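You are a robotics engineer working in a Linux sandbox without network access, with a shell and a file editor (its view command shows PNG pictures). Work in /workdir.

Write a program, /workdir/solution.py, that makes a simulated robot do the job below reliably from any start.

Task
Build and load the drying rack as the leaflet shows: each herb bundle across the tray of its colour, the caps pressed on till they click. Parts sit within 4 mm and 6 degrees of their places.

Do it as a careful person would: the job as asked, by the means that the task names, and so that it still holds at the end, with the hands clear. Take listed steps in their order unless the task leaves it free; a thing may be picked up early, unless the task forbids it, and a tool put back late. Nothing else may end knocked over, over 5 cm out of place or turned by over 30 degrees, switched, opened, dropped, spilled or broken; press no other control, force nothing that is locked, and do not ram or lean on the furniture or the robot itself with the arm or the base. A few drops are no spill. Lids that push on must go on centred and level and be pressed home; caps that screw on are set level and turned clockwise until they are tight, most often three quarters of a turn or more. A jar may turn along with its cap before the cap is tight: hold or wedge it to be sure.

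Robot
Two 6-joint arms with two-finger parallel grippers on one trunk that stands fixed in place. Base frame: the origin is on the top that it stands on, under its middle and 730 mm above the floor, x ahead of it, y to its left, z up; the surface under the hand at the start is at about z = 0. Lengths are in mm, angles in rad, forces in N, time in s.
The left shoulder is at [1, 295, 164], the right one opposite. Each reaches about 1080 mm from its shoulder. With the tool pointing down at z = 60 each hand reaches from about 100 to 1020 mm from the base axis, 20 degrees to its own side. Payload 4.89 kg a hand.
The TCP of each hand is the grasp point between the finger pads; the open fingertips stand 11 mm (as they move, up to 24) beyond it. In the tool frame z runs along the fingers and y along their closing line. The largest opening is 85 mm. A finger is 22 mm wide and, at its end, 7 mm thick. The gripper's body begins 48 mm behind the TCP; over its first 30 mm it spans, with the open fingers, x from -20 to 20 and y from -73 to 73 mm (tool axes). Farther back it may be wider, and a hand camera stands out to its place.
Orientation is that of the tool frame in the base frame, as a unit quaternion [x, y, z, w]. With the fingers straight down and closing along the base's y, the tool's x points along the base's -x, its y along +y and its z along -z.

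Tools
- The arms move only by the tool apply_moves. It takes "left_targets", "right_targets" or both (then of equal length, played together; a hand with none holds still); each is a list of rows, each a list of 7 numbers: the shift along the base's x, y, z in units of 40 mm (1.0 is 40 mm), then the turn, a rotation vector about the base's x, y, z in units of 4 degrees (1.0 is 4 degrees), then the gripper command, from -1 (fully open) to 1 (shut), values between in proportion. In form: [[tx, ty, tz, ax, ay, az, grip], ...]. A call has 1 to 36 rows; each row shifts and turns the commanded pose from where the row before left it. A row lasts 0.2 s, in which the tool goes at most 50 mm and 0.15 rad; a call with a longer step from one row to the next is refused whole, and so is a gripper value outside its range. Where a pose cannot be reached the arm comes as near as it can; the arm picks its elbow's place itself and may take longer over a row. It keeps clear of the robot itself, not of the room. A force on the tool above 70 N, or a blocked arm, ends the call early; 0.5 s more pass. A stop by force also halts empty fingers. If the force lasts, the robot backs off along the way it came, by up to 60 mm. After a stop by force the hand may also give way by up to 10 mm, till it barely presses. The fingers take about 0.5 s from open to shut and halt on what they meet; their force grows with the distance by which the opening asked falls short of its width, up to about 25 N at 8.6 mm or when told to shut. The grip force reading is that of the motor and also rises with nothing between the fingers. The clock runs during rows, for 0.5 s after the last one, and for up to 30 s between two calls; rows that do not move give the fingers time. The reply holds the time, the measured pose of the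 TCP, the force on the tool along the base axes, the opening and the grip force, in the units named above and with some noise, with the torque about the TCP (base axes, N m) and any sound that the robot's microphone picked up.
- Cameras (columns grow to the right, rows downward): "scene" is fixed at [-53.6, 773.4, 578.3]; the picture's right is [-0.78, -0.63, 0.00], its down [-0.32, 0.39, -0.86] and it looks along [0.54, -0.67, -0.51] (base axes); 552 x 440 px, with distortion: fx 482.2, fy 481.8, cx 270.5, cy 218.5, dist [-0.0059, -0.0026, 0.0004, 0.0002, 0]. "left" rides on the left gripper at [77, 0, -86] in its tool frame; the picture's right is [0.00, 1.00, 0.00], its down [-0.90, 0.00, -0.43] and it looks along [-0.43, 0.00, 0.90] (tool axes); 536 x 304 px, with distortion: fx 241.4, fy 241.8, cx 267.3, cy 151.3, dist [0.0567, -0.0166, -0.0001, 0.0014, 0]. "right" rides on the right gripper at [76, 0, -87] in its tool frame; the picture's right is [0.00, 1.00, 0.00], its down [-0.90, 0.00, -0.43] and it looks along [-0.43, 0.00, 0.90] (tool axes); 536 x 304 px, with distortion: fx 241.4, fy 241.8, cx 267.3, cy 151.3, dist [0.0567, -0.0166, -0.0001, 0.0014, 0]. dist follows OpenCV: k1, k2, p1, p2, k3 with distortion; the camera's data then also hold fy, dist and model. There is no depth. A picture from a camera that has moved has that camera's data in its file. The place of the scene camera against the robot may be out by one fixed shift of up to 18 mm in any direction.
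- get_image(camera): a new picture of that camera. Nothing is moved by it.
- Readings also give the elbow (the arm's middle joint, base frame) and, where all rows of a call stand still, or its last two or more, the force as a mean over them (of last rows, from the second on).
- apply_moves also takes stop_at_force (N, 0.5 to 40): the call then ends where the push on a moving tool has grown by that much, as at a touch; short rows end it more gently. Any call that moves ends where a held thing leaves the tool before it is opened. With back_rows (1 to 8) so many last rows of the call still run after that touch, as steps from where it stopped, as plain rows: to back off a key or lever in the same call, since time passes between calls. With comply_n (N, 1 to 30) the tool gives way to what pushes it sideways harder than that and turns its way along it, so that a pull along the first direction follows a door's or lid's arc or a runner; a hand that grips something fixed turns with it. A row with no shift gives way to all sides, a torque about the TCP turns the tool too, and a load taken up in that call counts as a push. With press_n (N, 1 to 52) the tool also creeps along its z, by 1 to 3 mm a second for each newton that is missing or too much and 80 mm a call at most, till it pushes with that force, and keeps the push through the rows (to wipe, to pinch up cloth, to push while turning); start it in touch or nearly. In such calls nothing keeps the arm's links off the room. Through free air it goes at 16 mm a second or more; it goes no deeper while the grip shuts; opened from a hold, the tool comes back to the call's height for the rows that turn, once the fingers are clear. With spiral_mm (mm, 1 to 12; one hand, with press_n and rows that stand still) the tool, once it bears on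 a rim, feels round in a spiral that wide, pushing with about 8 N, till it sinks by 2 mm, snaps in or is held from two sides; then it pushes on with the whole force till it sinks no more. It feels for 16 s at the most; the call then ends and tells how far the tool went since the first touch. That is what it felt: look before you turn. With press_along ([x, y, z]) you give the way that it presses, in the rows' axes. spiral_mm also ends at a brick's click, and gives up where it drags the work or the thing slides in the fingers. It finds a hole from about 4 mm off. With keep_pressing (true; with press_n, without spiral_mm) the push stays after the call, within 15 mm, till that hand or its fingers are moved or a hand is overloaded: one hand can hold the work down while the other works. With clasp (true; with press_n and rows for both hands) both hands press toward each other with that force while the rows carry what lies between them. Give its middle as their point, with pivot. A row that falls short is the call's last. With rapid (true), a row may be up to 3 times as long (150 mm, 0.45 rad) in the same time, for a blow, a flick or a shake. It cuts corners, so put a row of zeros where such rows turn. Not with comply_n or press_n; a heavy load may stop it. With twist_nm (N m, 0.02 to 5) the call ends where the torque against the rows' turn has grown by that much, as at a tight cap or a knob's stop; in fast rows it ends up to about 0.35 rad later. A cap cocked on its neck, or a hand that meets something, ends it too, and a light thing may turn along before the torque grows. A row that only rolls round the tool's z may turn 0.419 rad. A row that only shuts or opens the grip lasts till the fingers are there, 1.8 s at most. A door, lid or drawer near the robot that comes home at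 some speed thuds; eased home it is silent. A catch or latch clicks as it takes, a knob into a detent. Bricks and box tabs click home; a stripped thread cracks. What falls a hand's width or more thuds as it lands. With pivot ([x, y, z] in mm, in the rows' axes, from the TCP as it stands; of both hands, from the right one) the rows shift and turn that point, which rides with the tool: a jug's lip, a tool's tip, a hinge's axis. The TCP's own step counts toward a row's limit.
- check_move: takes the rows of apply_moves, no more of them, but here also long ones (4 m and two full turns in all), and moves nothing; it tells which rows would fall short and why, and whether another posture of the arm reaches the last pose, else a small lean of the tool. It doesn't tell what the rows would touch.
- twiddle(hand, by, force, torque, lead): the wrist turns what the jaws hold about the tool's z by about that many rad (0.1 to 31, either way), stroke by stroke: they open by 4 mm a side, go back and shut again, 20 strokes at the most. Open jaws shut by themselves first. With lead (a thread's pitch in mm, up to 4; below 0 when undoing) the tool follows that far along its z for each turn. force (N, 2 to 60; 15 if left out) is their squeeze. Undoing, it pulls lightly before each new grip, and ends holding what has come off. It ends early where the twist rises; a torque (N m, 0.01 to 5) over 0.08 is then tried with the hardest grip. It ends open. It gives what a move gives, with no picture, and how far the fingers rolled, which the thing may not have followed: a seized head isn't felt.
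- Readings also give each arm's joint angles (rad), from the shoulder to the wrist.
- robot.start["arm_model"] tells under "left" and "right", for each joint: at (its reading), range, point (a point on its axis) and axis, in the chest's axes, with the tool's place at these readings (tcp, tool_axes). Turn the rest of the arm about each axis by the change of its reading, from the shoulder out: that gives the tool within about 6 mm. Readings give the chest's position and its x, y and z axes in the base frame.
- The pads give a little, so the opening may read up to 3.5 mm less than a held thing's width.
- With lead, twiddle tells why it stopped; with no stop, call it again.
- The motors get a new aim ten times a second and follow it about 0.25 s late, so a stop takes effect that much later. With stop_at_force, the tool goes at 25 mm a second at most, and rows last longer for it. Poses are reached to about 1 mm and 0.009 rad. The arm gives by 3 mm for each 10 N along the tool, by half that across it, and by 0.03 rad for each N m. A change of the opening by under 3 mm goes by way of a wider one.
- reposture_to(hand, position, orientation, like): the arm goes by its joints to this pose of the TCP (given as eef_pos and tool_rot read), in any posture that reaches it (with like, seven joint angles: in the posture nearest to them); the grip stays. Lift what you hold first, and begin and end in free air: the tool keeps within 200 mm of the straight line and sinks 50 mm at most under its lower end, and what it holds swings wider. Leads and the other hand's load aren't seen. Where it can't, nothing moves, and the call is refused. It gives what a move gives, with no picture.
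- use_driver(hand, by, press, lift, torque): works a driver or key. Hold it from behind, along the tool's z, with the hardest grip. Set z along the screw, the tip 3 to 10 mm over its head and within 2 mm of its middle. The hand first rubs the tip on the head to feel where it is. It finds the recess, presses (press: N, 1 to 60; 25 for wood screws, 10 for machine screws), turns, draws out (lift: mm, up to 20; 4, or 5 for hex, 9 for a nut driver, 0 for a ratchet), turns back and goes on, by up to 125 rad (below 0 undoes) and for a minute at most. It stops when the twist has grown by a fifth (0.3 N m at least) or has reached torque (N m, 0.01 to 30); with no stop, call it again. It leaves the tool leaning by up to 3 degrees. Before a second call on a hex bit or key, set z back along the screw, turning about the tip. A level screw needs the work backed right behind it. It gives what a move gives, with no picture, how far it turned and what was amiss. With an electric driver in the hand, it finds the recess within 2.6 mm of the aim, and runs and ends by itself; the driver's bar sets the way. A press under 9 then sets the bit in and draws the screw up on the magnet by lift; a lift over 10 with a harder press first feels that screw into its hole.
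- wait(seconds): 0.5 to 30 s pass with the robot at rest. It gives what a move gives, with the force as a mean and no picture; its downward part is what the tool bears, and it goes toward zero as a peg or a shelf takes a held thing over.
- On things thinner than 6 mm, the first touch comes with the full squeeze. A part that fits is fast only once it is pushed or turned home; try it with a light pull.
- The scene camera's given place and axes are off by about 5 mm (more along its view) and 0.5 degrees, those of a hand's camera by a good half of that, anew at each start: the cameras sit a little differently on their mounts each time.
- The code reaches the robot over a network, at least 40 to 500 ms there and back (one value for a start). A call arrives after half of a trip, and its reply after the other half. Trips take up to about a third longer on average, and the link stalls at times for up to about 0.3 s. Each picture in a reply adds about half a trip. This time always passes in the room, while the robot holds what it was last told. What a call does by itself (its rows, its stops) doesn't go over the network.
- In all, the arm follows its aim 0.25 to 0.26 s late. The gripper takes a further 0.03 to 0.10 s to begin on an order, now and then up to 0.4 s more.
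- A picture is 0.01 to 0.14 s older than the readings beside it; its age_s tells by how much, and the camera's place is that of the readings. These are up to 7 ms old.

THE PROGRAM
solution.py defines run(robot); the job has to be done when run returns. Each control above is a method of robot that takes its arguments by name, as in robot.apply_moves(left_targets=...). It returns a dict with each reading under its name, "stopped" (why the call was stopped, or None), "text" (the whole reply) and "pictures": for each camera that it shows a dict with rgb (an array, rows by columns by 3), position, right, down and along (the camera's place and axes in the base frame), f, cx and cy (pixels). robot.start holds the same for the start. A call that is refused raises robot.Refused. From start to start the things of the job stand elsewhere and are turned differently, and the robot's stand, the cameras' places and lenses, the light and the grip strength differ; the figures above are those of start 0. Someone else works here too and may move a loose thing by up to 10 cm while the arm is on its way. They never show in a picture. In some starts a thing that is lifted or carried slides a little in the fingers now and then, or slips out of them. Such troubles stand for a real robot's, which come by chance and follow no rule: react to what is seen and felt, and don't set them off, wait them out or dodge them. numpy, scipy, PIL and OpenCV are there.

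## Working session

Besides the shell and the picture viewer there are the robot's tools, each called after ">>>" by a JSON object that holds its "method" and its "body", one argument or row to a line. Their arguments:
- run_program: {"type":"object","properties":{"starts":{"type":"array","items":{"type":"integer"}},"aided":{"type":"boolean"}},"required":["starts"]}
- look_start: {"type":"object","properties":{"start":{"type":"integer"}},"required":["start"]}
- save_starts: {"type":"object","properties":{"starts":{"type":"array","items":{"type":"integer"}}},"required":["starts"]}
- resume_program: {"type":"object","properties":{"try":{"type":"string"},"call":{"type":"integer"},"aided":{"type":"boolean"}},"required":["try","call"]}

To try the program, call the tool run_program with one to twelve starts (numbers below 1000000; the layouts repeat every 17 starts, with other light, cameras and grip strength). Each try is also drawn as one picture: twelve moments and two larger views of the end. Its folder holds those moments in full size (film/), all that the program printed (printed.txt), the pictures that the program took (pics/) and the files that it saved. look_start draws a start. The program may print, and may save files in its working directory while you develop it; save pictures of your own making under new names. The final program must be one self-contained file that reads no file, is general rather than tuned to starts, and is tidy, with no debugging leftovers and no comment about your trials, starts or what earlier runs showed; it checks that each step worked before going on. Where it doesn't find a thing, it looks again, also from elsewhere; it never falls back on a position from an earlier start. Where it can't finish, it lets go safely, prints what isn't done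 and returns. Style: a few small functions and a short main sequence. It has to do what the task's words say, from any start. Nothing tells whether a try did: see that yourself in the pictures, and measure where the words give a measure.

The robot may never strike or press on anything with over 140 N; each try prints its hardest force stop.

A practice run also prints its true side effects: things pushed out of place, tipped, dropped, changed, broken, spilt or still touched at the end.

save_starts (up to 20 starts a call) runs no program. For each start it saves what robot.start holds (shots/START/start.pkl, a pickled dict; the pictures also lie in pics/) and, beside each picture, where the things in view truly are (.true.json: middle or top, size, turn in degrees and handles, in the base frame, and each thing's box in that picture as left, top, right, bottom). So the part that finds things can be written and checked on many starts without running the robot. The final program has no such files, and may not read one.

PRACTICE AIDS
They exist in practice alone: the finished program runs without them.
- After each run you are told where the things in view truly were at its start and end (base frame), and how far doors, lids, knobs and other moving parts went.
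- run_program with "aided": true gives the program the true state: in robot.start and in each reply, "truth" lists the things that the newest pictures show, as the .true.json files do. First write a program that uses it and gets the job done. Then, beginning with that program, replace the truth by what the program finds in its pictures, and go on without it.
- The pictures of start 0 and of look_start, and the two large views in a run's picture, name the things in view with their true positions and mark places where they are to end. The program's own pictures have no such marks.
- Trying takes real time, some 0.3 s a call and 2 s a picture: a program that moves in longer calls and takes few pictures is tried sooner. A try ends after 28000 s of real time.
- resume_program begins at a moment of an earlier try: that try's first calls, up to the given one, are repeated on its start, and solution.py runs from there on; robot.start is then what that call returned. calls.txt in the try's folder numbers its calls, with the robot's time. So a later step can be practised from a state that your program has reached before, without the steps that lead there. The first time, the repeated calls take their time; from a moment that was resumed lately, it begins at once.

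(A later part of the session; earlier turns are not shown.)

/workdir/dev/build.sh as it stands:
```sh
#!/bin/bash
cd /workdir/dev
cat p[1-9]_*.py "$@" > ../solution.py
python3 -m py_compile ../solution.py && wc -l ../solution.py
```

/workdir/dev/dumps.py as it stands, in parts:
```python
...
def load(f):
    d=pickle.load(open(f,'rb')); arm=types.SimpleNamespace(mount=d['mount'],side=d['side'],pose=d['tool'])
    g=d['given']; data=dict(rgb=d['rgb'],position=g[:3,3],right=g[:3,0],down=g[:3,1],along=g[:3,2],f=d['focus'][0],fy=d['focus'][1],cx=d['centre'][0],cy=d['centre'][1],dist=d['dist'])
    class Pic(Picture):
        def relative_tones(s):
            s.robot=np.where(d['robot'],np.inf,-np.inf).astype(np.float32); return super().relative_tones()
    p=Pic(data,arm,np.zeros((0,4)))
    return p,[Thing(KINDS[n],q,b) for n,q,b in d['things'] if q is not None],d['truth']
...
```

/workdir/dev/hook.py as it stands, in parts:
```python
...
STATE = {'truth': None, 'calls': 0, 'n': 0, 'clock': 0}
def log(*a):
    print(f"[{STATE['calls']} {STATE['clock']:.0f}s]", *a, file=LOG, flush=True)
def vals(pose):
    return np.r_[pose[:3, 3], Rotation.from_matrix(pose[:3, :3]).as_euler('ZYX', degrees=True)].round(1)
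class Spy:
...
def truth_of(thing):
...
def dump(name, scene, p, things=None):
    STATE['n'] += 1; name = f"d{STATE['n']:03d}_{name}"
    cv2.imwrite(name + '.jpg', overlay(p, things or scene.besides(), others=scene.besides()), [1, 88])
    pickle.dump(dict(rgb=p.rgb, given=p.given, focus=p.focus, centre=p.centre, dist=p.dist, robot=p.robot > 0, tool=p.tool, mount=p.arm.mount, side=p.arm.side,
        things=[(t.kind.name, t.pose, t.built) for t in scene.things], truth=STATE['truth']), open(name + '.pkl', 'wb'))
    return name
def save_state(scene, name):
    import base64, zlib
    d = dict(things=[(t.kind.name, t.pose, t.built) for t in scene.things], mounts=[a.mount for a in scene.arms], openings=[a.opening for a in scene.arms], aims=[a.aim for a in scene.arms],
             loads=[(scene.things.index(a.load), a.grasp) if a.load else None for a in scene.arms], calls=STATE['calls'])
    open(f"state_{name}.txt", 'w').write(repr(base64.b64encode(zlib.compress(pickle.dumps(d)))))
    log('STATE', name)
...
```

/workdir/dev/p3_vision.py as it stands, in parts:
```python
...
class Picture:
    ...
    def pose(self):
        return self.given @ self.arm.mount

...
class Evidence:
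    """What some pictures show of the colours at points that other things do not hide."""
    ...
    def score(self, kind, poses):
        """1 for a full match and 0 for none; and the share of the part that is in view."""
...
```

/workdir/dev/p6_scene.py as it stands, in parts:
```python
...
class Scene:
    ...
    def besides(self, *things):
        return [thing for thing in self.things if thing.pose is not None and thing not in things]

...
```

```bash
cd /workdir/dev; cat p5_move.py p6_scene.py
```

```text
# ---------------------------------------------------------------- moving

def line(start, end, step=40, swing=7):
    """Poses along a straight way, without its start."""
    shift, turn = difference(start, end)
    count = int(np.ceil(max(norm(shift) / step, norm(turn) / swing, 1)))
    shares = np.arange(1, count + 1)[:, None] / count
    return list(rigid(start[:3, 3] + shares * shift,
                      Rotation.from_rotvec(shares * turn, degrees=True) * Rotation.from_matrix(start[:3, :3])))


def arc(sign, start, end, long_way):
    """Poses along a swing round an arm's base; a load that is level at both ends stays level."""
    *_, z, w = Rotation.from_matrix(end[:3, :3] @ start[:3, :3].T).as_quat(canonical=True)
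    twist = np.degrees(2 * np.arctan2(z, w))
    twist -= long_way * np.copysign(360, twist)
    base = frame(*SHOULDER[:2] * (1, sign))
    a, b = inv(base) @ start, inv(base) @ end
    first, last = (np.degrees(np.arctan2(pose[1, 3], pose[0, 3])) for pose in (a, b))
    shift, lean = difference(frame(yaw=-first) @ a, frame(yaw=-last) @ b)[0], difference(a, frame(yaw=-twist) @ b)[1]
    length = norm(shift) + np.radians(abs(last - first)) * max(norm(a[:2, 3]), norm(b[:2, 3]))
    shares = np.linspace(0, 1, int(max(length / 40, (abs(twist) + norm(lean)) / 7)) + 2)[1:]
    places = apply(frame(yaw=shares * (last - first)), [a[:3, 3]])[:, 0] + (
        apply(frame(yaw=first + shares * (last - first)), [shift])[:, 0] * shares[:, None])
    turns = (Rotation.from_euler("z", shares[:, None] * twist, degrees=True)
             * Rotation.from_rotvec(shares[:, None] * lean, degrees=True) * Rotation.from_matrix(a[:3, :3]))
    return list(base @ rigid(places, turns))


def home(sign):
    return frame(400, 440 * sign, 380) @ DOWN


def viewpoint(target, distance, yaw, slant):
    """The tool's pose from which its camera looks at a point, slanting from the vertical by so much."""
    return frame(*target, yaw, -slant) @ frame(z=distance) @ DOWN @ inv(frame(77, 0, -86, pitch=-25.5))


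class Arm:
    """One arm with its hand, its camera and what it holds; aim is the commanded pose, pose the measured one."""

    def __init__(self, robot, side):
        self.robot, self.side, self.sign = robot, side, 1 if side == "left" else -1
        self.mount, self.opening, self.sounds = np.eye(4), 85, []
        self.load = self.grasp = self.held_width = self.origin = None
        self.read(robot.start)
        self.aim = self.pose

    def read(self, reply):
        self.pose = rigid(reply[self.side + "_eef_pos"], Rotation.from_quat(reply[self.side + "_tool_rot"]))
        self.width, self.force = reply[self.side + "_gripper_width"], np.array(reply[self.side + "_ft_force"])
        self.sounds += re.findall(r"\b(snap|click|pop)\b", "".join(re.findall("heard:.*", reply["text"])))
        if self.load:
            self.load.pose = self.pose @ self.grasp
        return reply

    def balls(self):
        return posture(self.sign, self.pose, self.width)[1]

    def rows(self, poses):
        return {self.side + "_targets": [[*map(float, shift / 40), *map(float, turn / 4), float(1 - self.opening / 42.5)]
                                         for shift, turn in map(difference, [self.aim, *poses], poses)]}

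    def follow(self, poses, **options):
        """Runs through poses, until the robot stops; the aim is then drawn towards what was measured."""
        for first in range(0, len(poses), 36):
            way = poses[first:first + 36]
            reply = self.read(self.robot.apply_moves(**self.rows(way), **options))
            if reply["stopped"]:
                passed = [pose for a, b in zip([self.aim, *way], way) for pose in line(a, b, .25)]
                way = [min(passed, key=lambda pose: norm((pose - self.pose)[:3] * (100, 100, 100, 1)))]
            shift, turn = apart(way[-1], self.pose)
            self.aim = self.pose if shift > 4 or turn > 1 or "press_n" in options else (
                frame(*.25 * (self.pose - way[-1])[:3, 3]) @ way[-1])
            if self.load and self.width < self.held_width / 2:
                fallen, self.load.pose, self.load = self.load, None, None
                raise Failed(f"the {fallen.kind.name} slipped out of the fingers")
            if reply["stopped"]:
                break
        return reply

    def move(self, poses):
        """Goes along a free way and eases to rest."""
        reply = self.follow(poses[:-1] + line([self.aim, *poses][-2], poses[-1], 12) + poses[-1:])
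        if reply["stopped"] or apart(self.pose, poses[-1])[0] > 15:
            raise Failed(f"the {self.side} arm did not get through: {reply['stopped']}")

    def settle(self, pose, tolerance=.8):
        for _ in range(4):
            self.move(line(self.aim, pose))
            if apart(self.pose, pose)[0] < tolerance:
                return

    def lift(self, height):
        self.move(line(self.aim, raised(self.aim, height), 20))

    def touch(self, pose, force):
        """Goes gently towards a pose; tells whether something was met on the way."""
        return bool(self.follow(line(self.aim, pose, 4), stop_at_force=force)["stopped"])

    def grip(self, opening):
        if opening != self.opening:
            self.opening = opening
            self.follow([self.aim])


class Space:
    """Where an arm, with a given opening and load, stays clear of everything."""

    def __init__(self, arm, opening, things, other=None, load=None, grasp=None):
        self.sign, self.opening, self.solids = arm.sign, opening, Solids(things)
        self.other = other.balls() if other else posture(-arm.sign, home(-arm.sign), 85)[1]
        self.cargo = apply(grasp, load.kind.hull) if load else None

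    def room(self, tool):
        slack, balls = posture(self.sign, tool, self.opening)
        if slack < 0 or gap(balls[28:], balls[:16]) < 25:
            return -np.inf
        moving = balls[3:]
        rooms = [3 + 150 * slack, (self.solids.distance(moving[:, :3]) - moving[:, 3] - np.where(moving[:, 3] > 45, 10, 0)).min(),
                 (moving[:, 2] - moving[:, 3]).min() + 4, gap(moving, self.other) - 25]
        if self.cargo is not None:
            cargo = apply(tool, self.cargo)
            rooms += [self.solids.distance(cargo).min(), cargo[:, 2].min() + 4,
                      gap(np.c_[cargo, 0 * cargo[:, 0]], np.vstack([balls[2:25], self.other[2:]]))]
        return min(rooms)

    def room_along(self, stops):
        return min(self.room(pose) for a, b in zip(stops, stops[1:]) for pose in [a, *line(a, b, 25)])

    def routes(self, start, end, attempts):
        """Free ways up, across and down: plain ones first, then by random stops. Only their ends may be snug."""
        snug = [min(3, self.room(pose) - 1) for pose in (start, end)]

        def free(pose):
            ways = [np.hypot(*(pose - other)[:2, 3]) + apart(pose, other)[1] for other in (start, end)]
            return self.room(pose) >= min(18 if attempt < 300 else 10, *(margin + way / 15 for margin, way in zip(snug, ways)))

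        for attempt in range(attempts):
            level = max(start[2, 3], end[2, 3]) + 40 * (attempt // 2)
            rises = (level - start[2, 3], level - end[2, 3]) if attempt < 14 else RANDOM.choice((0, 0, 30, 90, 200), 2)
            stops = [raised(start, rises[0]), raised(end, rises[1])]
            if attempt >= 30:
                x, y, z, yaw = RANDOM.uniform((250, -150, 100, -180), (520, 450, 480, 180))
                stops.insert(1, frame(x, self.sign * y, z, yaw) @ frame(*-start[:3, 3]) @ start)
            across = [pose for a, b in zip(stops, stops[1:])
                      for pose in arc(self.sign, a, b, attempt % 2 if attempt < 30 else RANDOM.integers(2))]
            route = line(start, stops[0]) + across + line(stops[-1], end)
            if all(map(free, stops + route[::5] + route)):
                yield route


# ---------------------------------------------------------------- the scene

class Scene:
    """The arms, and what is known of the things on the table."""

    def __init__(self, robot):
        self.robot, self.arms = robot, [Arm(robot, "right"), Arm(robot, "left")]
        kinds = [CORNER, LEAFLET, *TRAYS.values(), *BUNDLES.values(), FOOT, RAIL, RAIL, HOLDER, *[CAP] * 4]
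        self.things = [Thing(CAMERA_POLE, np.eye(4)), *map(Thing, kinds)]
        self.corner, self.foot, self.mirages = self.the(CORNER), self.the(FOOT), []

    def the(self, kind):
        return next(thing for thing in self.things if thing.kind is kind and not thing.built)

    def besides(self, *things):
        return [thing for thing in self.things if thing.pose is not None and thing not in things]

    def built(self):
        return [thing for thing in self.things if thing.built]

    def on_table(self):
        """The loose parts that lie about."""
        return [thing for thing in self.besides(self.foot, *(arm.load for arm in self.arms))
                if thing.kind.loose and len(thing.kind.marks) and not thing.built]

    def other(self, arm):
        return self.arms[self.arms.index(arm) - 1]

    def table(self):
        x, y = self.corner.pose[:2, 3]
        return (40, x - 8), (y + 8, y + 1192)

    def travel(self, arm, goal):
        space = Space(arm, arm.opening, self.besides(arm.load), self.other(arm), arm.load, arm.grasp)
        for route in islice(space.routes(arm.aim, goal, 2000), 6):
            outline = route[::-(len(route) // 36 + 1)][::-1]
            if "fall short" not in self.robot.check_move(**arm.rows(outline))["text"]:
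                return arm.move(route)
        raise Failed(f"the {arm.side} arm has no free way")

    def park(self, arm):
        if apart(arm.pose, home(arm.sign))[0] > 15:
            self.travel(arm, home(arm.sign))

    def go(self, arm, goal):
        self.park(self.other(arm))
        self.travel(arm, goal)

    def picture(self, arm):
        data = self.robot.get_image(camera=arm.side)["pictures"][arm.side]
        return Picture(data, arm, np.vstack([each.balls() for each in self.arms]))

    def view(self, arm, pose):
        arm.grip(85)
        self.go(arm, pose)
        return self.picture(arm)

    def overview(self, arm, swing=0):
        """Pictures of one arm's half of the table from above."""
        stations = ((500, 400, 0), (380, 430, -80), (420, 200, -80), (280, 120, -150))
        return [self.view(arm, viewpoint((x, y * arm.sign, 0), 450, (yaw + swing) * arm.sign, 0)) for x, y, yaw in stations]

    def views_of(self, arm, targets, distance, slants):
        """Pictures of some poses' origins, each looking along that pose's x as far as there is room."""
        space = Space(arm, 85, self.besides())
        for target in targets:
            poses = (viewpoint(target[:3, 3], distance + more, heading(target) + swing, slant)
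                     for slant in slants for more in (0, 70) for swing in (0, -30, 30))
            for pose in islice((pose for pose in poses if space.room(pose) > 20), 1):
                yield self.view(arm, pose)

    def confirm(self, thing, pictures, reach):
        """Refines a thing's pose, and tells whether the pictures show it there."""
        kind, others = thing.kind, self.besides(thing)
        evidence = Evidence(pictures, others)
        if kind in BUNDLES.values():
            balance(thing, evidence)
        elif fit(thing, pictures, others, reach=reach) < .55 and kind in (CAP, LADDER, SIGN):
            return False
        (score,), (seen,) = evidence.score(kind, thing.pose[None]) if len(kind.marks) else ([1], [1])
        return score > .4 and seen > .5

    def find(self, thing, pictures):
        """Checks a thing's place, or searches for it if that is unknown; tells whether it was found."""
        known, rejected = thing.pose, []
        if known is not None and self.confirm(thing, pictures, 12):
            return True
        while known is None and len(rejected) < 4:
            thing.pose = Evidence(pictures, self.besides(thing) + self.mirages + rejected).search(thing.kind, *self.table())
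            if self.confirm(thing, pictures, 5):
                return True
            rejected.append(copy(thing))
        thing.pose = known
        return False

    def forget(self, thing):
        """Gives up a part's place; a cap that was not there is not looked for there again at once."""
        if thing.kind is CAP:
            self.mirages.append(copy(thing))
        if len(thing.kind.marks):
            thing.pose = None

    def find_furniture(self, pictures):
        x, y, _ = lattice((650, 850), (-850, -450), 0, 6).T
        self.corner.pose = Evidence(pictures, self.besides()).climb(CORNER, frame(x, y), (4, 2, 1), turn=.1)
        x, y, _ = apply(self.corner.pose, lattice((-330, -150), (250, 950), 0, 8)).T
        guesses = frame(x, y, 0, RANDOM.uniform(-10, 10, len(x)))
        self.the(LEAFLET).pose = Evidence(pictures, self.besides()).climb(LEAFLET, guesses, (12, 7, 4, 2, 1), turn=.3)

    def find_lost(self, pictures):
        """Searches for all things whose place is unknown, with more pictures from elsewhere if need be."""
        for swing in (40, -20, 80, None):
            for thing in [thing for thing in self.things if thing.pose is None]:
                if self.find(thing, pictures) and thing.kind is HOLDER:
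                    self.things += [Thing(LADDER, thing.pose @ place) for place in LADDERS_STORED]
                    self.things += [Thing(SIGN, thing.pose @ SIGN_STORED)]
            lost = [thing.kind.name for thing in self.things if thing.pose is None]
            if not lost:
                return
            if swing is None:
                raise Failed(f"not found: {', '.join(lost)}")
            pictures = [picture for arm in self.arms for picture in self.overview(arm, swing)]
            if swing == 80:
                self.mirages.clear()

    def find_front(self, pictures):
        """Turns the foot's pose so that the face with the label is its front."""
        def brownness(pose):
            def faces(picture):
                _, y, z = apply(inv(pose), [picture.pose[:3, 3]])[0]
                return -58 - y > .3 * z

            label = apply(pose, lattice((-28, 28), -58, (14, 18), 4))
            votes, seen = Evidence(pictures, self.besides(self.foot)).at(label, COLOURS.index("brown"), faces)
            return np.where(seen, votes, .6).mean()

        self.foot.pose = min((self.foot.pose @ frame(yaw=yaw) for yaw in (0, 180)), key=brownness)

    def survey(self):
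        """Finds everything from above, then looks closely all round the foot, which also tunes the cameras."""
        for arm in self.arms:
            arm.lift(380 - arm.pose[2, 3])
        taken = {arm: self.overview(arm) for arm in self.arms}
        for arm in self.arms:
            arm.mount = calibrate(taken[arm])
        self.find_furniture(sum(taken.values(), []))
        self.find_lost(sum(taken.values(), []))
        faces = [self.foot.pose @ frame(0, 0, 16, yaw) @ frame(-50) for yaw in (0, 90, 180, 270)]
        for arm in self.arms[::-1]:
            taken[arm] += self.views_of(arm, faces, 230, (35, 20, 5))
            arm.mount = calibrate(taken[arm])
        fit(self.foot, sum(taken.values(), []), self.besides(self.foot))
        self.find_front(sum(taken.values(), []))

    def survey_again(self):
        """Checks where the loose parts lie, and finds those that are elsewhere now."""
        pictures = [picture for arm in self.arms for picture in self.overview(arm)]
        for thing in self.on_table():
            _, (seen,) = Evidence(pictures, self.besides(thing)).score(thing.kind, thing.pose[None])
            if seen > .6 and not self.find(thing, pictures):
                thing.pose = None
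        self.find_lost(pictures)

    def measure_rack(self, picture):
        """Moves all that is built to where a picture shows it."""
        parts = [(inv(self.foot.pose) @ thing.pose, thing.kind) for thing in self.built() if thing.kind not in BUNDLES.values()]
        rack = Thing(Kind("rack", [block.moved(place) for place, kind in parts for block in kind.blocks],
                          lines=[moved_edges(edges, place) for place, kind in parts for edges in kind.lines]), self.foot.pose)
        agreement = fit(rack, [picture], self.besides(*self.built()), (2, 2, 0, 2, 0, 0))
        shift = rack.pose @ inv(self.foot.pose)
        for thing in self.built():
            thing.pose = shift @ thing.pose
        return agreement
```

```bash
cd /workdir/dev; cat p7_hand.py p8_job.py
```

```text
# ---------------------------------------------------------------- handling

HOVER = 70


@dataclass
class Plan:
    """Which arm takes a part by which hold, from where, and the part's last poses on the way to its place."""
    arm: Arm
    hold: Hold
    start: np.ndarray
    way: np.ndarray


def from_above(pose):
    return np.array([raised(pose, HOVER), pose])


def options(arms, kind, starts, ways, things, rough=False):
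    """Plans for bringing a part from one of some starts along one of some ways, the most comfortable first."""
    space = cache(lambda arm, opening: Space(arm, opening, things))
    ways = [way @ frame(yaw=turn) for way in ways for turn in kind.turns]

    @cache
    def tightness(arm, hold, index, taking):
        stops = (from_above(starts[index]) if taking else ways[index]) @ hold.pose
        if space(arm, hold.opening).room(stops[-1]) < 1 or space(arm, 85).room(stops[0]) < 1:
            return np.inf
        room = space(arm, hold.opening).room_along(stops)
        return 100 / (2 + min(room, 15)) - 100 / 17 if room >= 1 else np.inf

    def effort(arm, hold, start, way):
        base, ends = SHOULDER[:2] * (1, arm.sign), (starts[start], ways[way][-1])
        return hold.cost + sum(abs(np.hypot(*end[:2, 3] - base) - 400) for end in ends) / 40 - ends[0][:3, 0] @ ends[1][:3, 0]

    choices = list(product(arms, kind.holds + kind.rough_holds * rough, range(len(starts)), range(len(ways))))
    queue = [(effort(*choice), index, 0) for index, choice in enumerate(choices)]
    heapify(queue)
    while queue and queue[0][0] < np.inf:
        cost, index, checked = heappop(queue)
        arm, hold, start, way = choices[index]
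        if checked == 2:
            yield Plan(arm, hold, starts[start], ways[way])
        else:
            heappush(queue, (cost + tightness(arm, hold, (way, start)[checked], checked), index, checked + 1))


def passable(plan, kind, things):
    """Whether the arm has a way to a plan's start, across with the part, and back."""
    arm, tool = plan.arm, plan.hold.pose
    start, end = raised(plan.start @ tool, HOVER), plan.way[0] @ tool
    empty, loaded = Space(arm, 85, things), Space(arm, plan.hold.width, things, None, Thing(kind), inv(tool))
    legs = (loaded, start, end), (empty, home(arm.sign), start), (empty, end, home(arm.sign))
    return all(next(space.routes(a, b, 120), None) for space, a, b in legs)


def choose(scene, thing, ways, rough=False, ignored=()):
    """The best plan for a part as it lies, or None."""
    things = scene.besides(thing, *ignored)
    plans = islice(options(scene.arms, thing.kind, [thing.pose], ways, things, rough), 6)
    return next((plan for plan in plans if passable(plan, thing.kind, things)), None)


def reachable(scene, kind, pose, things, rough=False):
    return any(options(scene.arms, kind, [pose], [from_above(pose)], things, rough))


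def grasp(scene, thing, plan):
    """Looks at a part from close by and closes the fingers on it."""
    arm, hold = plan.arm, plan.hold
    if not scene.find(thing, [scene.view(arm, raised(thing.pose @ hold.pose, HOVER))]):
        scene.forget(thing)
        raise Failed(f"the {thing.kind.name} is not where it was")
    take = thing.pose @ hold.pose
    arm.grip(hold.opening)
    arm.settle(raised(take, 32))
    if arm.touch(take, 5) and apart(arm.pose, take)[0] > 3:
        raise Failed(f"the fingers met something at the {thing.kind.name}")
    arm.settle(take)
    arm.grip(0)
    if abs(arm.width - hold.width) > 4:
        arm.grip(hold.opening)
        raise Failed(f"the fingers did not get the {thing.kind.name}")
    arm.load, arm.grasp, arm.held_width, arm.origin = thing, inv(hold.pose), arm.width, thing.pose


def release(arm):
    arm.load = None
    arm.grip(round(arm.held_width) + 14)


def carry(scene, thing, plan):
    """Picks a part up and takes it to the start of its way."""
    grasp(scene, thing, plan)
    plan.arm.lift(HOVER)
    scene.go(plan.arm, plan.way[0] @ plan.hold.pose)


def measure_load(scene, arm, picture):
    """Finds how a part lies in the fingers, which let it slide between them only."""
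    agreement = fit(arm.load, [picture], scene.besides(arm.load), (2, .3, 1.5, .2, 2, .2), inv(arm.grasp))
    arm.grasp = inv(arm.pose) @ arm.load.pose
    return agreement


def bring(arm, pose):
    arm.settle(pose @ inv(arm.grasp))


def set_down(arm, goal):
    """Lowers a carried part until it rests, lets go and rises."""
    thing = arm.load
    bring(arm, raised(goal, 30))
    arm.touch(raised(goal, -1) @ inv(arm.grasp), 3)
    if thing.pose[2, 3] > goal[2, 3] + 8:
        raise Failed(f"something is under the {thing.kind.name}")
    release(arm)
    thing.pose = frame(*thing.pose[:2, 3], goal[2, 3], heading(thing.pose))
    arm.lift(HOVER)


def free_spots(scene, thing, near, avoid=()):
    """Places on the table with room for a thing, the nearest to a pose first."""
    (_, far), (right, left) = scene.table()
    x, y, yaw = RANDOM.uniform((150, right + 100, -180), (far - 100, left - 100, 180), (4000, 3)).T
    solids = Solids([*scene.besides(thing), *avoid])
    for pose in frame(x, y, 0, yaw)[np.argsort(np.hypot(x - near[0, 3], y - near[1, 3]))]:
        if solids.distance(apply(pose, thing.kind.hull)).min() > 20:
            yield pose


def shift(scene, thing, spots):
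    """Moves a thing to an easy one among the first of some spots."""
    while ways := [from_above(spot) for spot in islice(spots, 6)]:
        if plan := choose(scene, thing, ways, rough=True):
            carry(scene, thing, plan)
            return set_down(plan.arm, plan.way[-1])
    raise Failed(f"the {thing.kind.name} cannot be moved aside")


def free_up(scene, thing):
    """Moves a loose neighbour away if that keeps the fingers from a part."""
    neighbours = sorted(scene.on_table(), key=lambda other: apart(thing.pose, other.pose)[0])[:4]
    for other in neighbours:
        if choose(scene, thing, [from_above(thing.pose)], rough=True, ignored=[other]):
            if other is not thing:
                shift(scene, other, free_spots(scene, other, other.pose, [Thing(HOLDER, thing.pose)]))
            return
    scene.forget(thing)
    raise Failed(f"the {thing.kind.name} is out of reach")


def plan_for(scene, thing, way, suits=lambda spot: True):
    """A plan for a part. If there is none as it lies, the part is first put on a suitable spot."""
    for _ in range(3):
        if suits(thing.pose) and (plan := choose(scene, thing, [way])):
            return plan
        if thing in scene.on_table():
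            free_up(scene, thing)
            things, spots = scene.besides(thing), list(islice(free_spots(scene, thing, (thing.pose + way[0]) / 2), 500))
            plans = unique(options(scene.arms, thing.kind, spots, [way], things))
            shift(scene, thing, (plan.start for plan in plans if suits(plan.start) and passable(plan, thing.kind, things)))
    raise Failed(f"there is no way for the {thing.kind.name}")


def unique(plans):
    """The first plan for each start."""
    seen = set()
    for plan in plans:
        if id(plan.start) not in seen:
            seen.add(id(plan.start))
            yield plan


def thread(scene, arm, seat, depth):
    """Feels for the opening under a carried part, round its seat in the foot's frame, and lowers the part into it."""
    for count in range(36):
        if count % 6 == 0:
            bring(arm, scene.foot.pose @ raised(seat, depth + 14))
            picture = scene.picture(arm)
            scene.measure_rack(picture)
            measure_load(scene, arm, picture)
        radius = .5 * np.sqrt(count)
        goal = scene.foot.pose @ seat @ frame(radius * np.cos(2.4 * count), radius * np.sin(2.4 * count))
        bring(arm, raised(goal, depth + 4))
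        arm.touch(raised(goal, -3) @ inv(arm.grasp), 3)
        if arm.load.pose[2, 3] < seat[2, 3] + depth - 6:
            return
        arm.lift(4)
    raise Failed(f"the {arm.load.kind.name} does not go in")


# ---------------------------------------------------------------- the job

def tray_way(foot, colour):
    return foot @ TRAY_SEATS[colour] @ frame(0, (-100, 0, 0), (10, 10, 0))


def with_frame(scene, foot):
    """What will stand on the table when the trays go in, apart from the loose parts."""
    return ([thing for thing in scene.besides() if not thing.kind.loose or thing.kind is SIGN] + [Thing(FOOT, foot)]
            + [Thing(kind, foot @ seat) for kind in (LADDER, RAIL, CAP) for seat in SEATS[kind]])


def loadable(scene, foot, margin):
    """Whether every tray could be slid into a rack that stands there."""
    things, tray = with_frame(scene, foot), Thing(TRAYS["green"])

    def fits(arm, knob, way):
        return (Space(arm, knob.opening, things, None, tray, inv(knob.pose)).room(way[0] @ knob.pose) > margin
                and Space(arm, knob.opening, things).room_along(way @ knob.pose) > margin)

    return all(any(fits(arm, knob, tray_way(foot, colour)) for arm in scene.arms for knob in tray.kind.holds)
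               for colour in HERBS)


def turning_plan(scene):
    """How to drag and turn the foot so that its front is free, and which loose parts lie in the way of that."""
    foot, choices = scene.foot, []
    for x, y, turn in RANDOM.uniform((-130, -130, -190), (70, 130, 190), (1200, 3)):
        way = np.array([foot.pose, *frame(x, y) @ foot.pose @ frame(yaw=np.linspace(0, turn, 13))])
        swept = np.vstack(apply(np.array([*line(*way[:2], 15), *way]), ring(95, 58, [9], 15)))
        in_way = [thing for thing in scene.besides(foot) if thing.distance(swept).min() < 7]
        if all(thing.kind.loose for thing in in_way):
            choices.append((100 * len(in_way) + np.hypot(x, y) + abs(turn) / 4, way, in_way))
    for _, way, in_way in sorted(choices, key=lambda choice: choice[0]):
        if loadable(scene, way[-1], 10) and (plan := choose(scene, foot, [way], ignored=in_way)):
            return plan, in_way
    raise Failed("there is no room to turn the foot")


def place_foot(scene):
    """The foot stays where it is, unless its front has no room for the trays."""
    foot = scene.foot
    if not loadable(scene, foot.pose, 4):
        plan, in_way = turning_plan(scene)
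        for thing in in_way:
            shift(scene, thing, free_spots(scene, thing, thing.pose, [Thing(FOOT, pose) for pose in plan.way]))
        grasp(scene, foot, plan)
        stops = [foot.pose, *plan.way[1:]]
        plan.arm.move([pose @ plan.hold.pose for a, b in zip(stops, stops[1:]) for pose in line(a, b, 8, 3)])
        plan.arm.load = None
        plan.arm.grip(plan.hold.opening)
        plan.arm.lift(HOVER)
        foot.pose = plan.way[-1]
        if not scene.find(foot, [scene.view(plan.arm, plan.arm.aim)]):
            raise Failed("the foot is not where it should be")
    foot.built = True


def clear_round_rack(scene):
    """Moves parts that the finished rack would put out of reach, as far as the hands get at them now."""
    rack = with_frame(scene, scene.foot.pose) + [Thing(TRAYS[colour], scene.foot.pose @ TRAY_SEATS[colour]) for colour in HERBS]
    surroundings = [Thing(FOOT, scene.foot.pose @ frame(y=y)) for y in (-90, 70)]
    for thing in scene.on_table():
        kind = thing.kind
        if not reachable(scene, kind, thing.pose, rack, True) and reachable(scene, kind, thing.pose, scene.besides(thing), True):
            spots = free_spots(scene, thing, thing.pose, surroundings)
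            shift(scene, thing, (spot for spot in spots if reachable(scene, kind, spot, rack)))


def mount(scene, kind, seat):
    """A part goes into or onto its seat; a cap is pressed until it clicks."""
    thing = scene.the(kind)
    plan = plan_for(scene, thing, from_above(scene.foot.pose @ seat))
    arm, seat = plan.arm, inv(scene.foot.pose) @ plan.way[-1]
    carry(scene, thing, plan)
    arm.sounds.clear()
    thread(scene, arm, seat, DEPTHS[kind])
    for force in (6, 10) if kind is CAP else (6,):
        if not clicked(arm):
            arm.touch(raised(arm.aim, -12), force)
    if thing.pose[2, 3] > seat[2, 3] + 4:
        raise Failed(f"the {kind.name} is stuck above its seat")
    release(arm)
    thing.pose, thing.built = scene.foot.pose @ seat, True
    arm.lift(HOVER)
    if kind is CAP and not clicked(arm):
        press_cap(arm, thing)


def clicked(arm):
    return arm.sounds[-1:] in (["snap"], ["click"])


def press_cap(arm, cap):
    """Presses on a cap with the shut fingertips until it clicks."""
    top = frame(*cap.pose[:2, 3], cap.pose[2, 3] + 18 + FINGERTIP, heading(arm.aim) + 180) @ DOWN
    arm.grip(0)
    arm.settle(raised(top, 15))
    for force in (8, 14, 22):
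        if not clicked(arm):
            arm.touch(raised(top, -8), force)
    arm.lift(HOVER)


def look_at_rack(scene, arm, height):
    """Measures the rack from its front, and returns the picture."""
    front = scene.foot.pose @ frame(0, -45, height, 90)
    for picture in chained(scene.views_of(each, [front], 230, (50, 35, 20)) for each in (arm, scene.other(arm))):
        if scene.measure_rack(picture) > .4:
            return picture
    raise Failed("the rack is not where it was")


def chained(groups):
    return (item for group in groups for item in group)


def lies_true(tray, bundle):
    offset = inv(tray.pose @ BUNDLE_SEAT) @ bundle.pose
    return norm(offset[:2, 3]) < 2 and abs(offset[1, 0]) < .05


def lay_bundle(scene, tray, bundle):
    """A bundle goes across the middle of its tray."""
    plan = plan_for(scene, bundle, from_above(tray.pose @ BUNDLE_SEAT))
    arm, seat = plan.arm, inv(tray.pose) @ plan.way[-1]
    carry(scene, bundle, plan)
    if not scene.find(tray, [scene.picture(arm)]):
        raise Failed(f"the {tray.kind.name} is not where it was")
    set_down(arm, tray.pose @ seat)
    pictures = [scene.view(arm, arm.aim)]
    if not (scene.find(tray, pictures) and scene.find(bundle, pictures)):
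        raise Failed(f"the {bundle.kind.name} is not seen in its tray")


def slide_in(scene, colour, plan):
    """A filled tray goes by its knob onto its ledges."""
    tray, bundle = scene.the(TRAYS[colour]), scene.the(BUNDLES[colour])
    arm = plan.arm
    look_at_rack(scene, arm, TRAY_SEATS[colour][2, 3])
    outside, inside, seat = plan.way = tray_way(scene.foot.pose, colour)
    carry(scene, tray, plan)
    bundle.pose = None
    measure_load(scene, arm, scene.picture(arm))
    bring(arm, outside)
    if arm.touch(inside @ inv(arm.grasp), 2.5) and apart(tray.pose, inside)[0] > 3:
        bring(arm, outside)
        raise Failed(f"the {tray.kind.name} caught on the rack")
    arm.touch(raised(seat, -1) @ inv(arm.grasp), 3)
    release(arm)
    arm.move(line(arm.aim, outside @ plan.hold.pose, 15))
    tray.pose, tray.built, bundle.pose, bundle.built = seat, True, seat @ BUNDLE_SEAT, True
    picture = look_at_rack(scene, arm, seat[2, 3])
    probe = copy(tray); scene.things.remove(tray); scene.find(probe, [picture]); scene.things.append(tray)


def load_tray(scene, colour):
    """A tray is put within easy reach if need be, gets its bundle and goes into the rack."""
    tray, bundle = scene.the(TRAYS[colour]), scene.the(BUNDLES[colour])

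    def fillable(pose):
        return reachable(scene, bundle.kind, pose @ BUNDLE_SEAT, [*scene.besides(tray, bundle), Thing(tray.kind, pose)])

    plan = plan_for(scene, tray, tray_way(scene.foot.pose, colour), fillable)
    for _ in range(3):
        if not lies_true(tray, bundle):
            lay_bundle(scene, tray, bundle)
    slide_in(scene, colour, plan)


def put_back(scene, arm):
    """Returns a part to where it was taken from, or else lowers it where it is."""
    try:
        arm.lift(30)
        scene.go(arm, raised(arm.origin, HOVER) @ inv(arm.grasp))
        set_down(arm, arm.origin)
    except Failed:
        if arm.load:
            arm.touch(raised(arm.aim, -arm.load.pose[2, 3]), 3)
            scene.forget(arm.load)
            release(arm)


def free_hands(scene):
    for arm in scene.arms:
        if arm.load:
            put_back(scene, arm)
        if arm.pose[2, 3] < 300:
            arm.lift(40)


def persist(scene, step, *arguments):
    for remaining in (3, 2, 1, 0):
        try:
            return step(scene, *arguments)
        except Failed as trouble:
            if not remaining:
                raise
            print(f"Trying again: {trouble}")
            free_hands(scene)
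            scene.survey_again()


def run(robot):
    scene = Scene(robot)
    try:
        scene.survey()
        persist(scene, place_foot)
        for kind in (LADDER, RAIL, CAP):
            persist(scene, clear_round_rack)
            for seat in SEATS[kind]:
                persist(scene, mount, kind, seat)
        for colour in HERBS:
            persist(scene, load_tray, colour)
        persist(scene, mount, SIGN, *SEATS[SIGN])
        for arm in scene.arms:
            scene.park(arm)
        print("The rack is built and loaded.")
    except Failed as trouble:
        print(f"Not finished: {trouble}")
```

```bash
cd /workdir; ls; ls runs; ls runs/013*; cat dev/offplan.py; cat dev/plan.sh; cat dev/dumps.py; nproc; free -m
```

```text
__pycache__
dev
pics
runs
shots
solution.py
start0
002_start1
003_start0
004_start0
005_start0
006_start0
007_start0
007_start1
007_start2
007_start3
007_start4
007_start5
007_start6
007_start7
007_start8
008_start10
008_start11
008_start12
008_start13
008_start14
008_start15
008_start16
008_start9
009_start4
010_start4
011_start4
012_start4
013_start4
calls.txt
d001_find.jpg
d001_find.pkl
d002_load.jpg
d002_load.pkl
d003_find.jpg
d003_find.pkl
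d004_load.jpg
d004_load.pkl
d005_find.jpg
d005_find.pkl
d006_load.jpg
d006_load.pkl
d007_find.jpg
d007_find.pkl
d008_load.jpg
d008_load.pkl
d009_find.jpg
d009_find.pkl
d010_load.jpg
d010_load.pkl
d011_find.jpg
d011_find.pkl
d012_load.jpg
d012_load.pkl
d013_find.jpg
d013_find.pkl
d014_load.jpg
d014_load.pkl
d015_find.jpg
d015_find.pkl
d016_load.jpg
d016_load.pkl
d017_find.jpg
d017_find.pkl
d018_find.jpg
d018_find.pkl
d019_find.jpg
d019_find.pkl
d020_find.jpg
d020_find.pkl
d021_find.jpg
d021_find.pkl
d022_find.jpg
d022_find.pkl
d023_find.jpg
d023_find.pkl
d024_find.jpg
d024_find.pkl
d025_load.jpg
d025_load.pkl
d026_load.jpg
d026_load.pkl
film
film.png
log.txt
pics
printed.txt
solution.py
state_110_clear_round_rack.txt
state_110_mount_toprail.txt
state_137_mount_toprail.txt
state_159_clear_round_rack.txt
state_159_mount_cap.txt
state_182_mount_cap.txt
state_207_mount_cap.txt
state_228_mount_cap.txt
state_252_fill_tray_green.txt
state_376_slide_in_green.txt
state_57_clear_round_rack.txt
state_57_mount_ladderside.txt
state_57_place_foot.txt
state_84_mount_ladderside.txt
import sys,os; os.chdir('/tmp'); sys.path.insert(0,'/workdir/dev')
exec(open('/workdir/solution.py').read().split('# ======== development hook')[0])
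import pickle,time
from lay import truth
np.set_printoptions(precision=0,suppress=True)
kinds={k.name:k for k in [CAMERA_POLE,CORNER,LEAFLET,FOOT,RAIL,HOLDER,CAP,LADDER,SIGN,*TRAYS.values(),*BUNDLES.values()]}
def make(k):
    class R: start=pickle.load(open(f'/workdir/shots/{k}/start.pkl','rb'))
    sc=Scene(R); th=[Thing(kinds[n],p) for n,p in pickle.load(open(f'/tmp/det{k}.pkl','rb'))]
    caps=[t for t in th if t.kind is CAP]; th=[t for t in th if t.kind is not CAP]
    caps=caps[:4]
    sc.things=th+caps; sc.corner=sc.the(CORNER); sc.foot=sc.the(FOOT)
    if abs((heading(sc.foot.pose)-truth(k)[0]['yaw']+180)%360-180)>90: sc.foot.pose=sc.foot.pose@frame(yaw=180)
    for a in sc.arms: a.pose=a.aim=home(a.sign); a.width=85
    return sc
OUT=[]
def follow(self,poses,**o):
    self.pose=self.aim=poses[-1]; self.width=self.held_width if self.load else (WID[0] if self.opening==0 else self.opening); self.sounds=['snap']
    if self.load: self.load.pose=self.pose@self.grasp
    ROWS[0]+=len(poses)*.2+.7
    return {'stopped':None}
Arm.follow=follow; WID=[0]; ROWS=[0]
Scene.picture=lambda s,a:None; Scene.find=lambda s,t,p:True; Scene.measure_rack=lambda s,p:1; Scene.survey_again=lambda s:None
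measure_load=lambda *a:1
_grasp=grasp
def grasp(sc,t,plan):
    WID[0]=plan.hold.width; OUT.append(t.kind.name[:3]+plan.arm.side[0].upper()+f'{min(Space(plan.arm,plan.hold.opening,sc.besides(t)).room_along(w@plan.hold.pose) for w in (from_above(t.pose),plan.way)):.0f}'+('' if t.kind is not FOOT else f'{(plan.way[-1]-t.pose)[:2,3]}>{heading(plan.way[-1]):.0f}')); _grasp(sc,t,plan)
_shift=shift
def shift(*a): _shift(*a); OUT[-1]+='*'
_travel=Scene.travel
def travel(s,arm,goal):
    t0=time.time(); r0=ROWS[0]; _travel(s,arm,goal)
    if ROWS[0]-r0>17 or time.time()-t0>4: OUT.append(f'(route {ROWS[0]-r0:.0f} {time.time()-t0:.0f}s)')
Scene.travel=travel
Scene.survey=lambda s:None
_S=Scene; _print=print
def print(*a): OUT.append('<'+' '.join(a)+'>')
for k in map(int,sys.argv[1:]):
    Scene=_S; sc=make(k%17); OUT.clear(); t0=time.time(); ROWS[0]=0; RANDOM=np.random.default_rng(k)
    if k>=17:
        for t in RANDOM.choice(sc.on_table(),3,False):
            sp=[p for p in islice(free_spots(sc,t,t.pose),60) if apart(p,t.pose)[0]<100]
            if sp: t.pose=sp[-1]
    class Rb:
        def check_move(s,**k): return {'text':''}
    sc.robot=Rb(); Scene=lambda r:sc
    try: run(None)
    except Exception:
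        import traceback; OUT.append(traceback.format_exc()[-400:])
    _print(k,f'{time.time()-t0:.0f}s/{ROWS[0]:.0f}s',' '.join(OUT).replace('<The rack is built and loaded.>','OK'),flush=True)
./build.sh hook.py hook2.py; (timeout 550 python3 offplan.py 0 1 2 3 4 5 6 7 8 > /tmp/o1 2>&1 & timeout 550 python3 offplan.py 9 10 11 12 13 14 15 16 > /tmp/o2 2>&1; wait); cat /tmp/o1 /tmp/o2
import pickle,glob,sys,time,types
sys.path.insert(0,'/workdir/dev')
exec(open('/workdir/dev/off.py').read())
np.set_printoptions(precision=1,suppress=True,linewidth=200)
KINDS={k.name:k for k in [CAMERA_POLE,CORNER,LEAFLET,FOOT,RAIL,HOLDER,CAP,LADDER,SIGN,*TRAYS.values(),*BUNDLES.values()]}
def load(f):
    d=pickle.load(open(f,'rb')); arm=types.SimpleNamespace(mount=d['mount'],side=d['side'],pose=d['tool'])
    g=d['given']; data=dict(rgb=d['rgb'],position=g[:3,3],right=g[:3,0],down=g[:3,1],along=g[:3,2],f=d['focus'][0],fy=d['focus'][1],cx=d['centre'][0],cy=d['centre'][1],dist=d['dist'])
    class Pic(Picture):
        def relative_tones(s):
            s.robot=np.where(d['robot'],np.inf,-np.inf).astype(np.float32); return super().relative_tones()
    p=Pic(data,arm,np.zeros((0,4)))
    return p,[Thing(KINDS[n],q,b) for n,q,b in d['things'] if q is not None],d['truth']
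def true_pose(kind,T,near=None):
    n=NAME.get(kind.name,kind.name.replace(' tray',' drying tray')); c=[u for u in T if u['name']==n]
    if not c: return None
    u=c[0] if near is None else min(c,key=lambda u:norm(near[:3,3]-u['centre']))
    return frame(*u['centre'],u['yaw'])@frame(0,0,-kind.extent[2].mean())
def ortho(p,pose,z,xs=65,ys=30,s=3):
    X,Y=np.meshgrid(np.arange(-xs,xs,1/s),np.arange(ys,-ys,-1/s)); u=np.float32(p.project(apply(pose,np.c_[X.ravel(),Y.ravel(),X.ravel()*0+z]))).reshape(*X.shape,2)
    return cv2.remap(np.ascontiguousarray(p.rgb[...,::-1]),u,None,cv2.INTER_CUBIC),u
2
               total        used        free      shared  buff/cache   available
Mem:            3984         324        3533          13         347        3660
Swap:              0           0           0
```

View /workdir/start0/pics/000_scene.png

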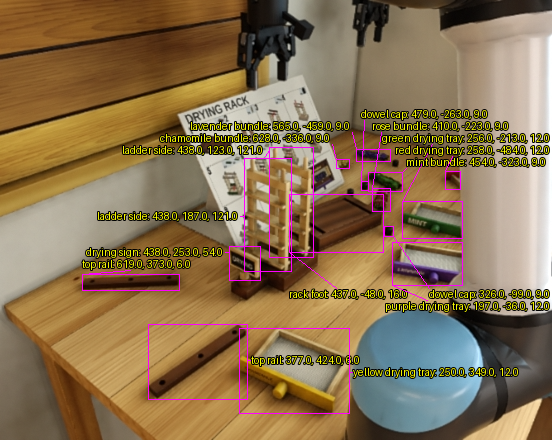

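```bash
cd /workdir/dev; cat > hook2.py <<'EOF'
SC = {}
def wrap(owner, name, after=None, before=None):
    get = (lambda: globals()[name]) if owner is None else (lambda: getattr(owner, name))
    inner = get()
    def outer(*a, **k):
        pre = before(*a, **k) if before else None
        r = inner(*a, **k)
        if after:
            try: after(r, pre, *a, **k)
            except Exception: log('HOOKERR', traceback.format_exc()[-300:])
        return r
    if owner is None: globals()[name] = outer
    else: setattr(owner, name, outer)
def _find(r, pre, scene, thing, pictures):
    sc = ''
    if thing.pose is not None and len(thing.kind.marks): sc = np.round(Evidence(pictures, scene.besides(thing)).score(thing.kind, thing.pose[None]), 2).ravel().tolist()
    if len(pictures) == 1 or pre is None or not r:
        log('  find', thing.kind.name, len(pictures), 'OK' if r else 'NO', sc, round(STATE.get('agree', 0), 2), '' if thing.pose is None else f'{vals(thing.pose)[:4]} {truth_of(thing)}', dump('find', scene, pictures[0]) if len(pictures) == 1 else '')
wrap(Scene, 'find', _find, lambda scene, thing, pictures: thing.pose)
wrap(None, 'fit', lambda r, *a, **k: STATE.update(agree=r))
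wrap(Scene, 'measure_rack', lambda r, pre, scene, p: log('  rack', round(r, 2), vals(inv(pre) @ scene.foot.pose)[[0, 1, 3]], truth_of(scene.foot), '' if p.arm.load else dump('rack', scene, p)), lambda scene, p: scene.foot.pose)
wrap(None, 'measure_load', lambda r, pre, scene, arm, p: log('  load', round(r, 2), vals(inv(pre) @ arm.load.pose), truth_of(arm.load), 'w', arm.width, dump('load', scene, p)), lambda scene, arm, p: arm.load.pose)
wrap(None, 'grasp', lambda r, pre, scene, t, plan: log('  grasp', t.kind.name, plan.arm.side, vals(plan.hold.pose), 'w', plan.arm.width))
def _touch(r, pre, arm, pose, force):
    if arm.load: log('  touch', force, r, vals(inv(SC['s'].foot.pose) @ arm.load.pose) if SC['s'].foot.pose is not None else '', arm.force, arm.width)
    elif r: log('  touch0', force, r, (arm.pose - pose)[:3, 3], arm.force, arm.width)
wrap(Arm, 'touch', _touch)
wrap(Scene, '__init__', lambda r, pre, scene, robot: SC.update(s=scene))
def _survey(r, pre, scene):
    log('survey', [vals(a.mount) for a in scene.arms], vals(scene.foot.pose), truth_of(scene.foot))
wrap(Scene, 'survey', _survey)
def _step(scene, step, *a):
    name = '_'.join([step.__name__] + [x if isinstance(x, str) else x.name.replace(' ', '') for x in a if not isinstance(x, np.ndarray)])
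    save_state(scene, f"{STATE['calls']}_{name}")
wrap(None, 'persist', None, _step)
_print = print
def print(*a, **k):
    if 'file' not in k: log('PRINT', *a)
    _print(*a, **k)
_run = run
def run(robot):
    t0 = time.time()
    try: _run(Spy(robot))
    except Exception: log(traceback.format_exc()); _print('CRASH')
    log('real time', time.time() - t0)
EOF
./build.sh hook.py hook2.py; timeout 200 python3 offplan.py 4
```

```text
1458 ../solution.py
4 33s/675s ladL20 ladL73 topL9 topL8 capR9 capR9 capR10 capR10 greR11* minR4 greR9 yelL9* chaL3 yelL9 redR12* rosR3 redR9 purL10* lavR3 purL9 sigL31 OK
```

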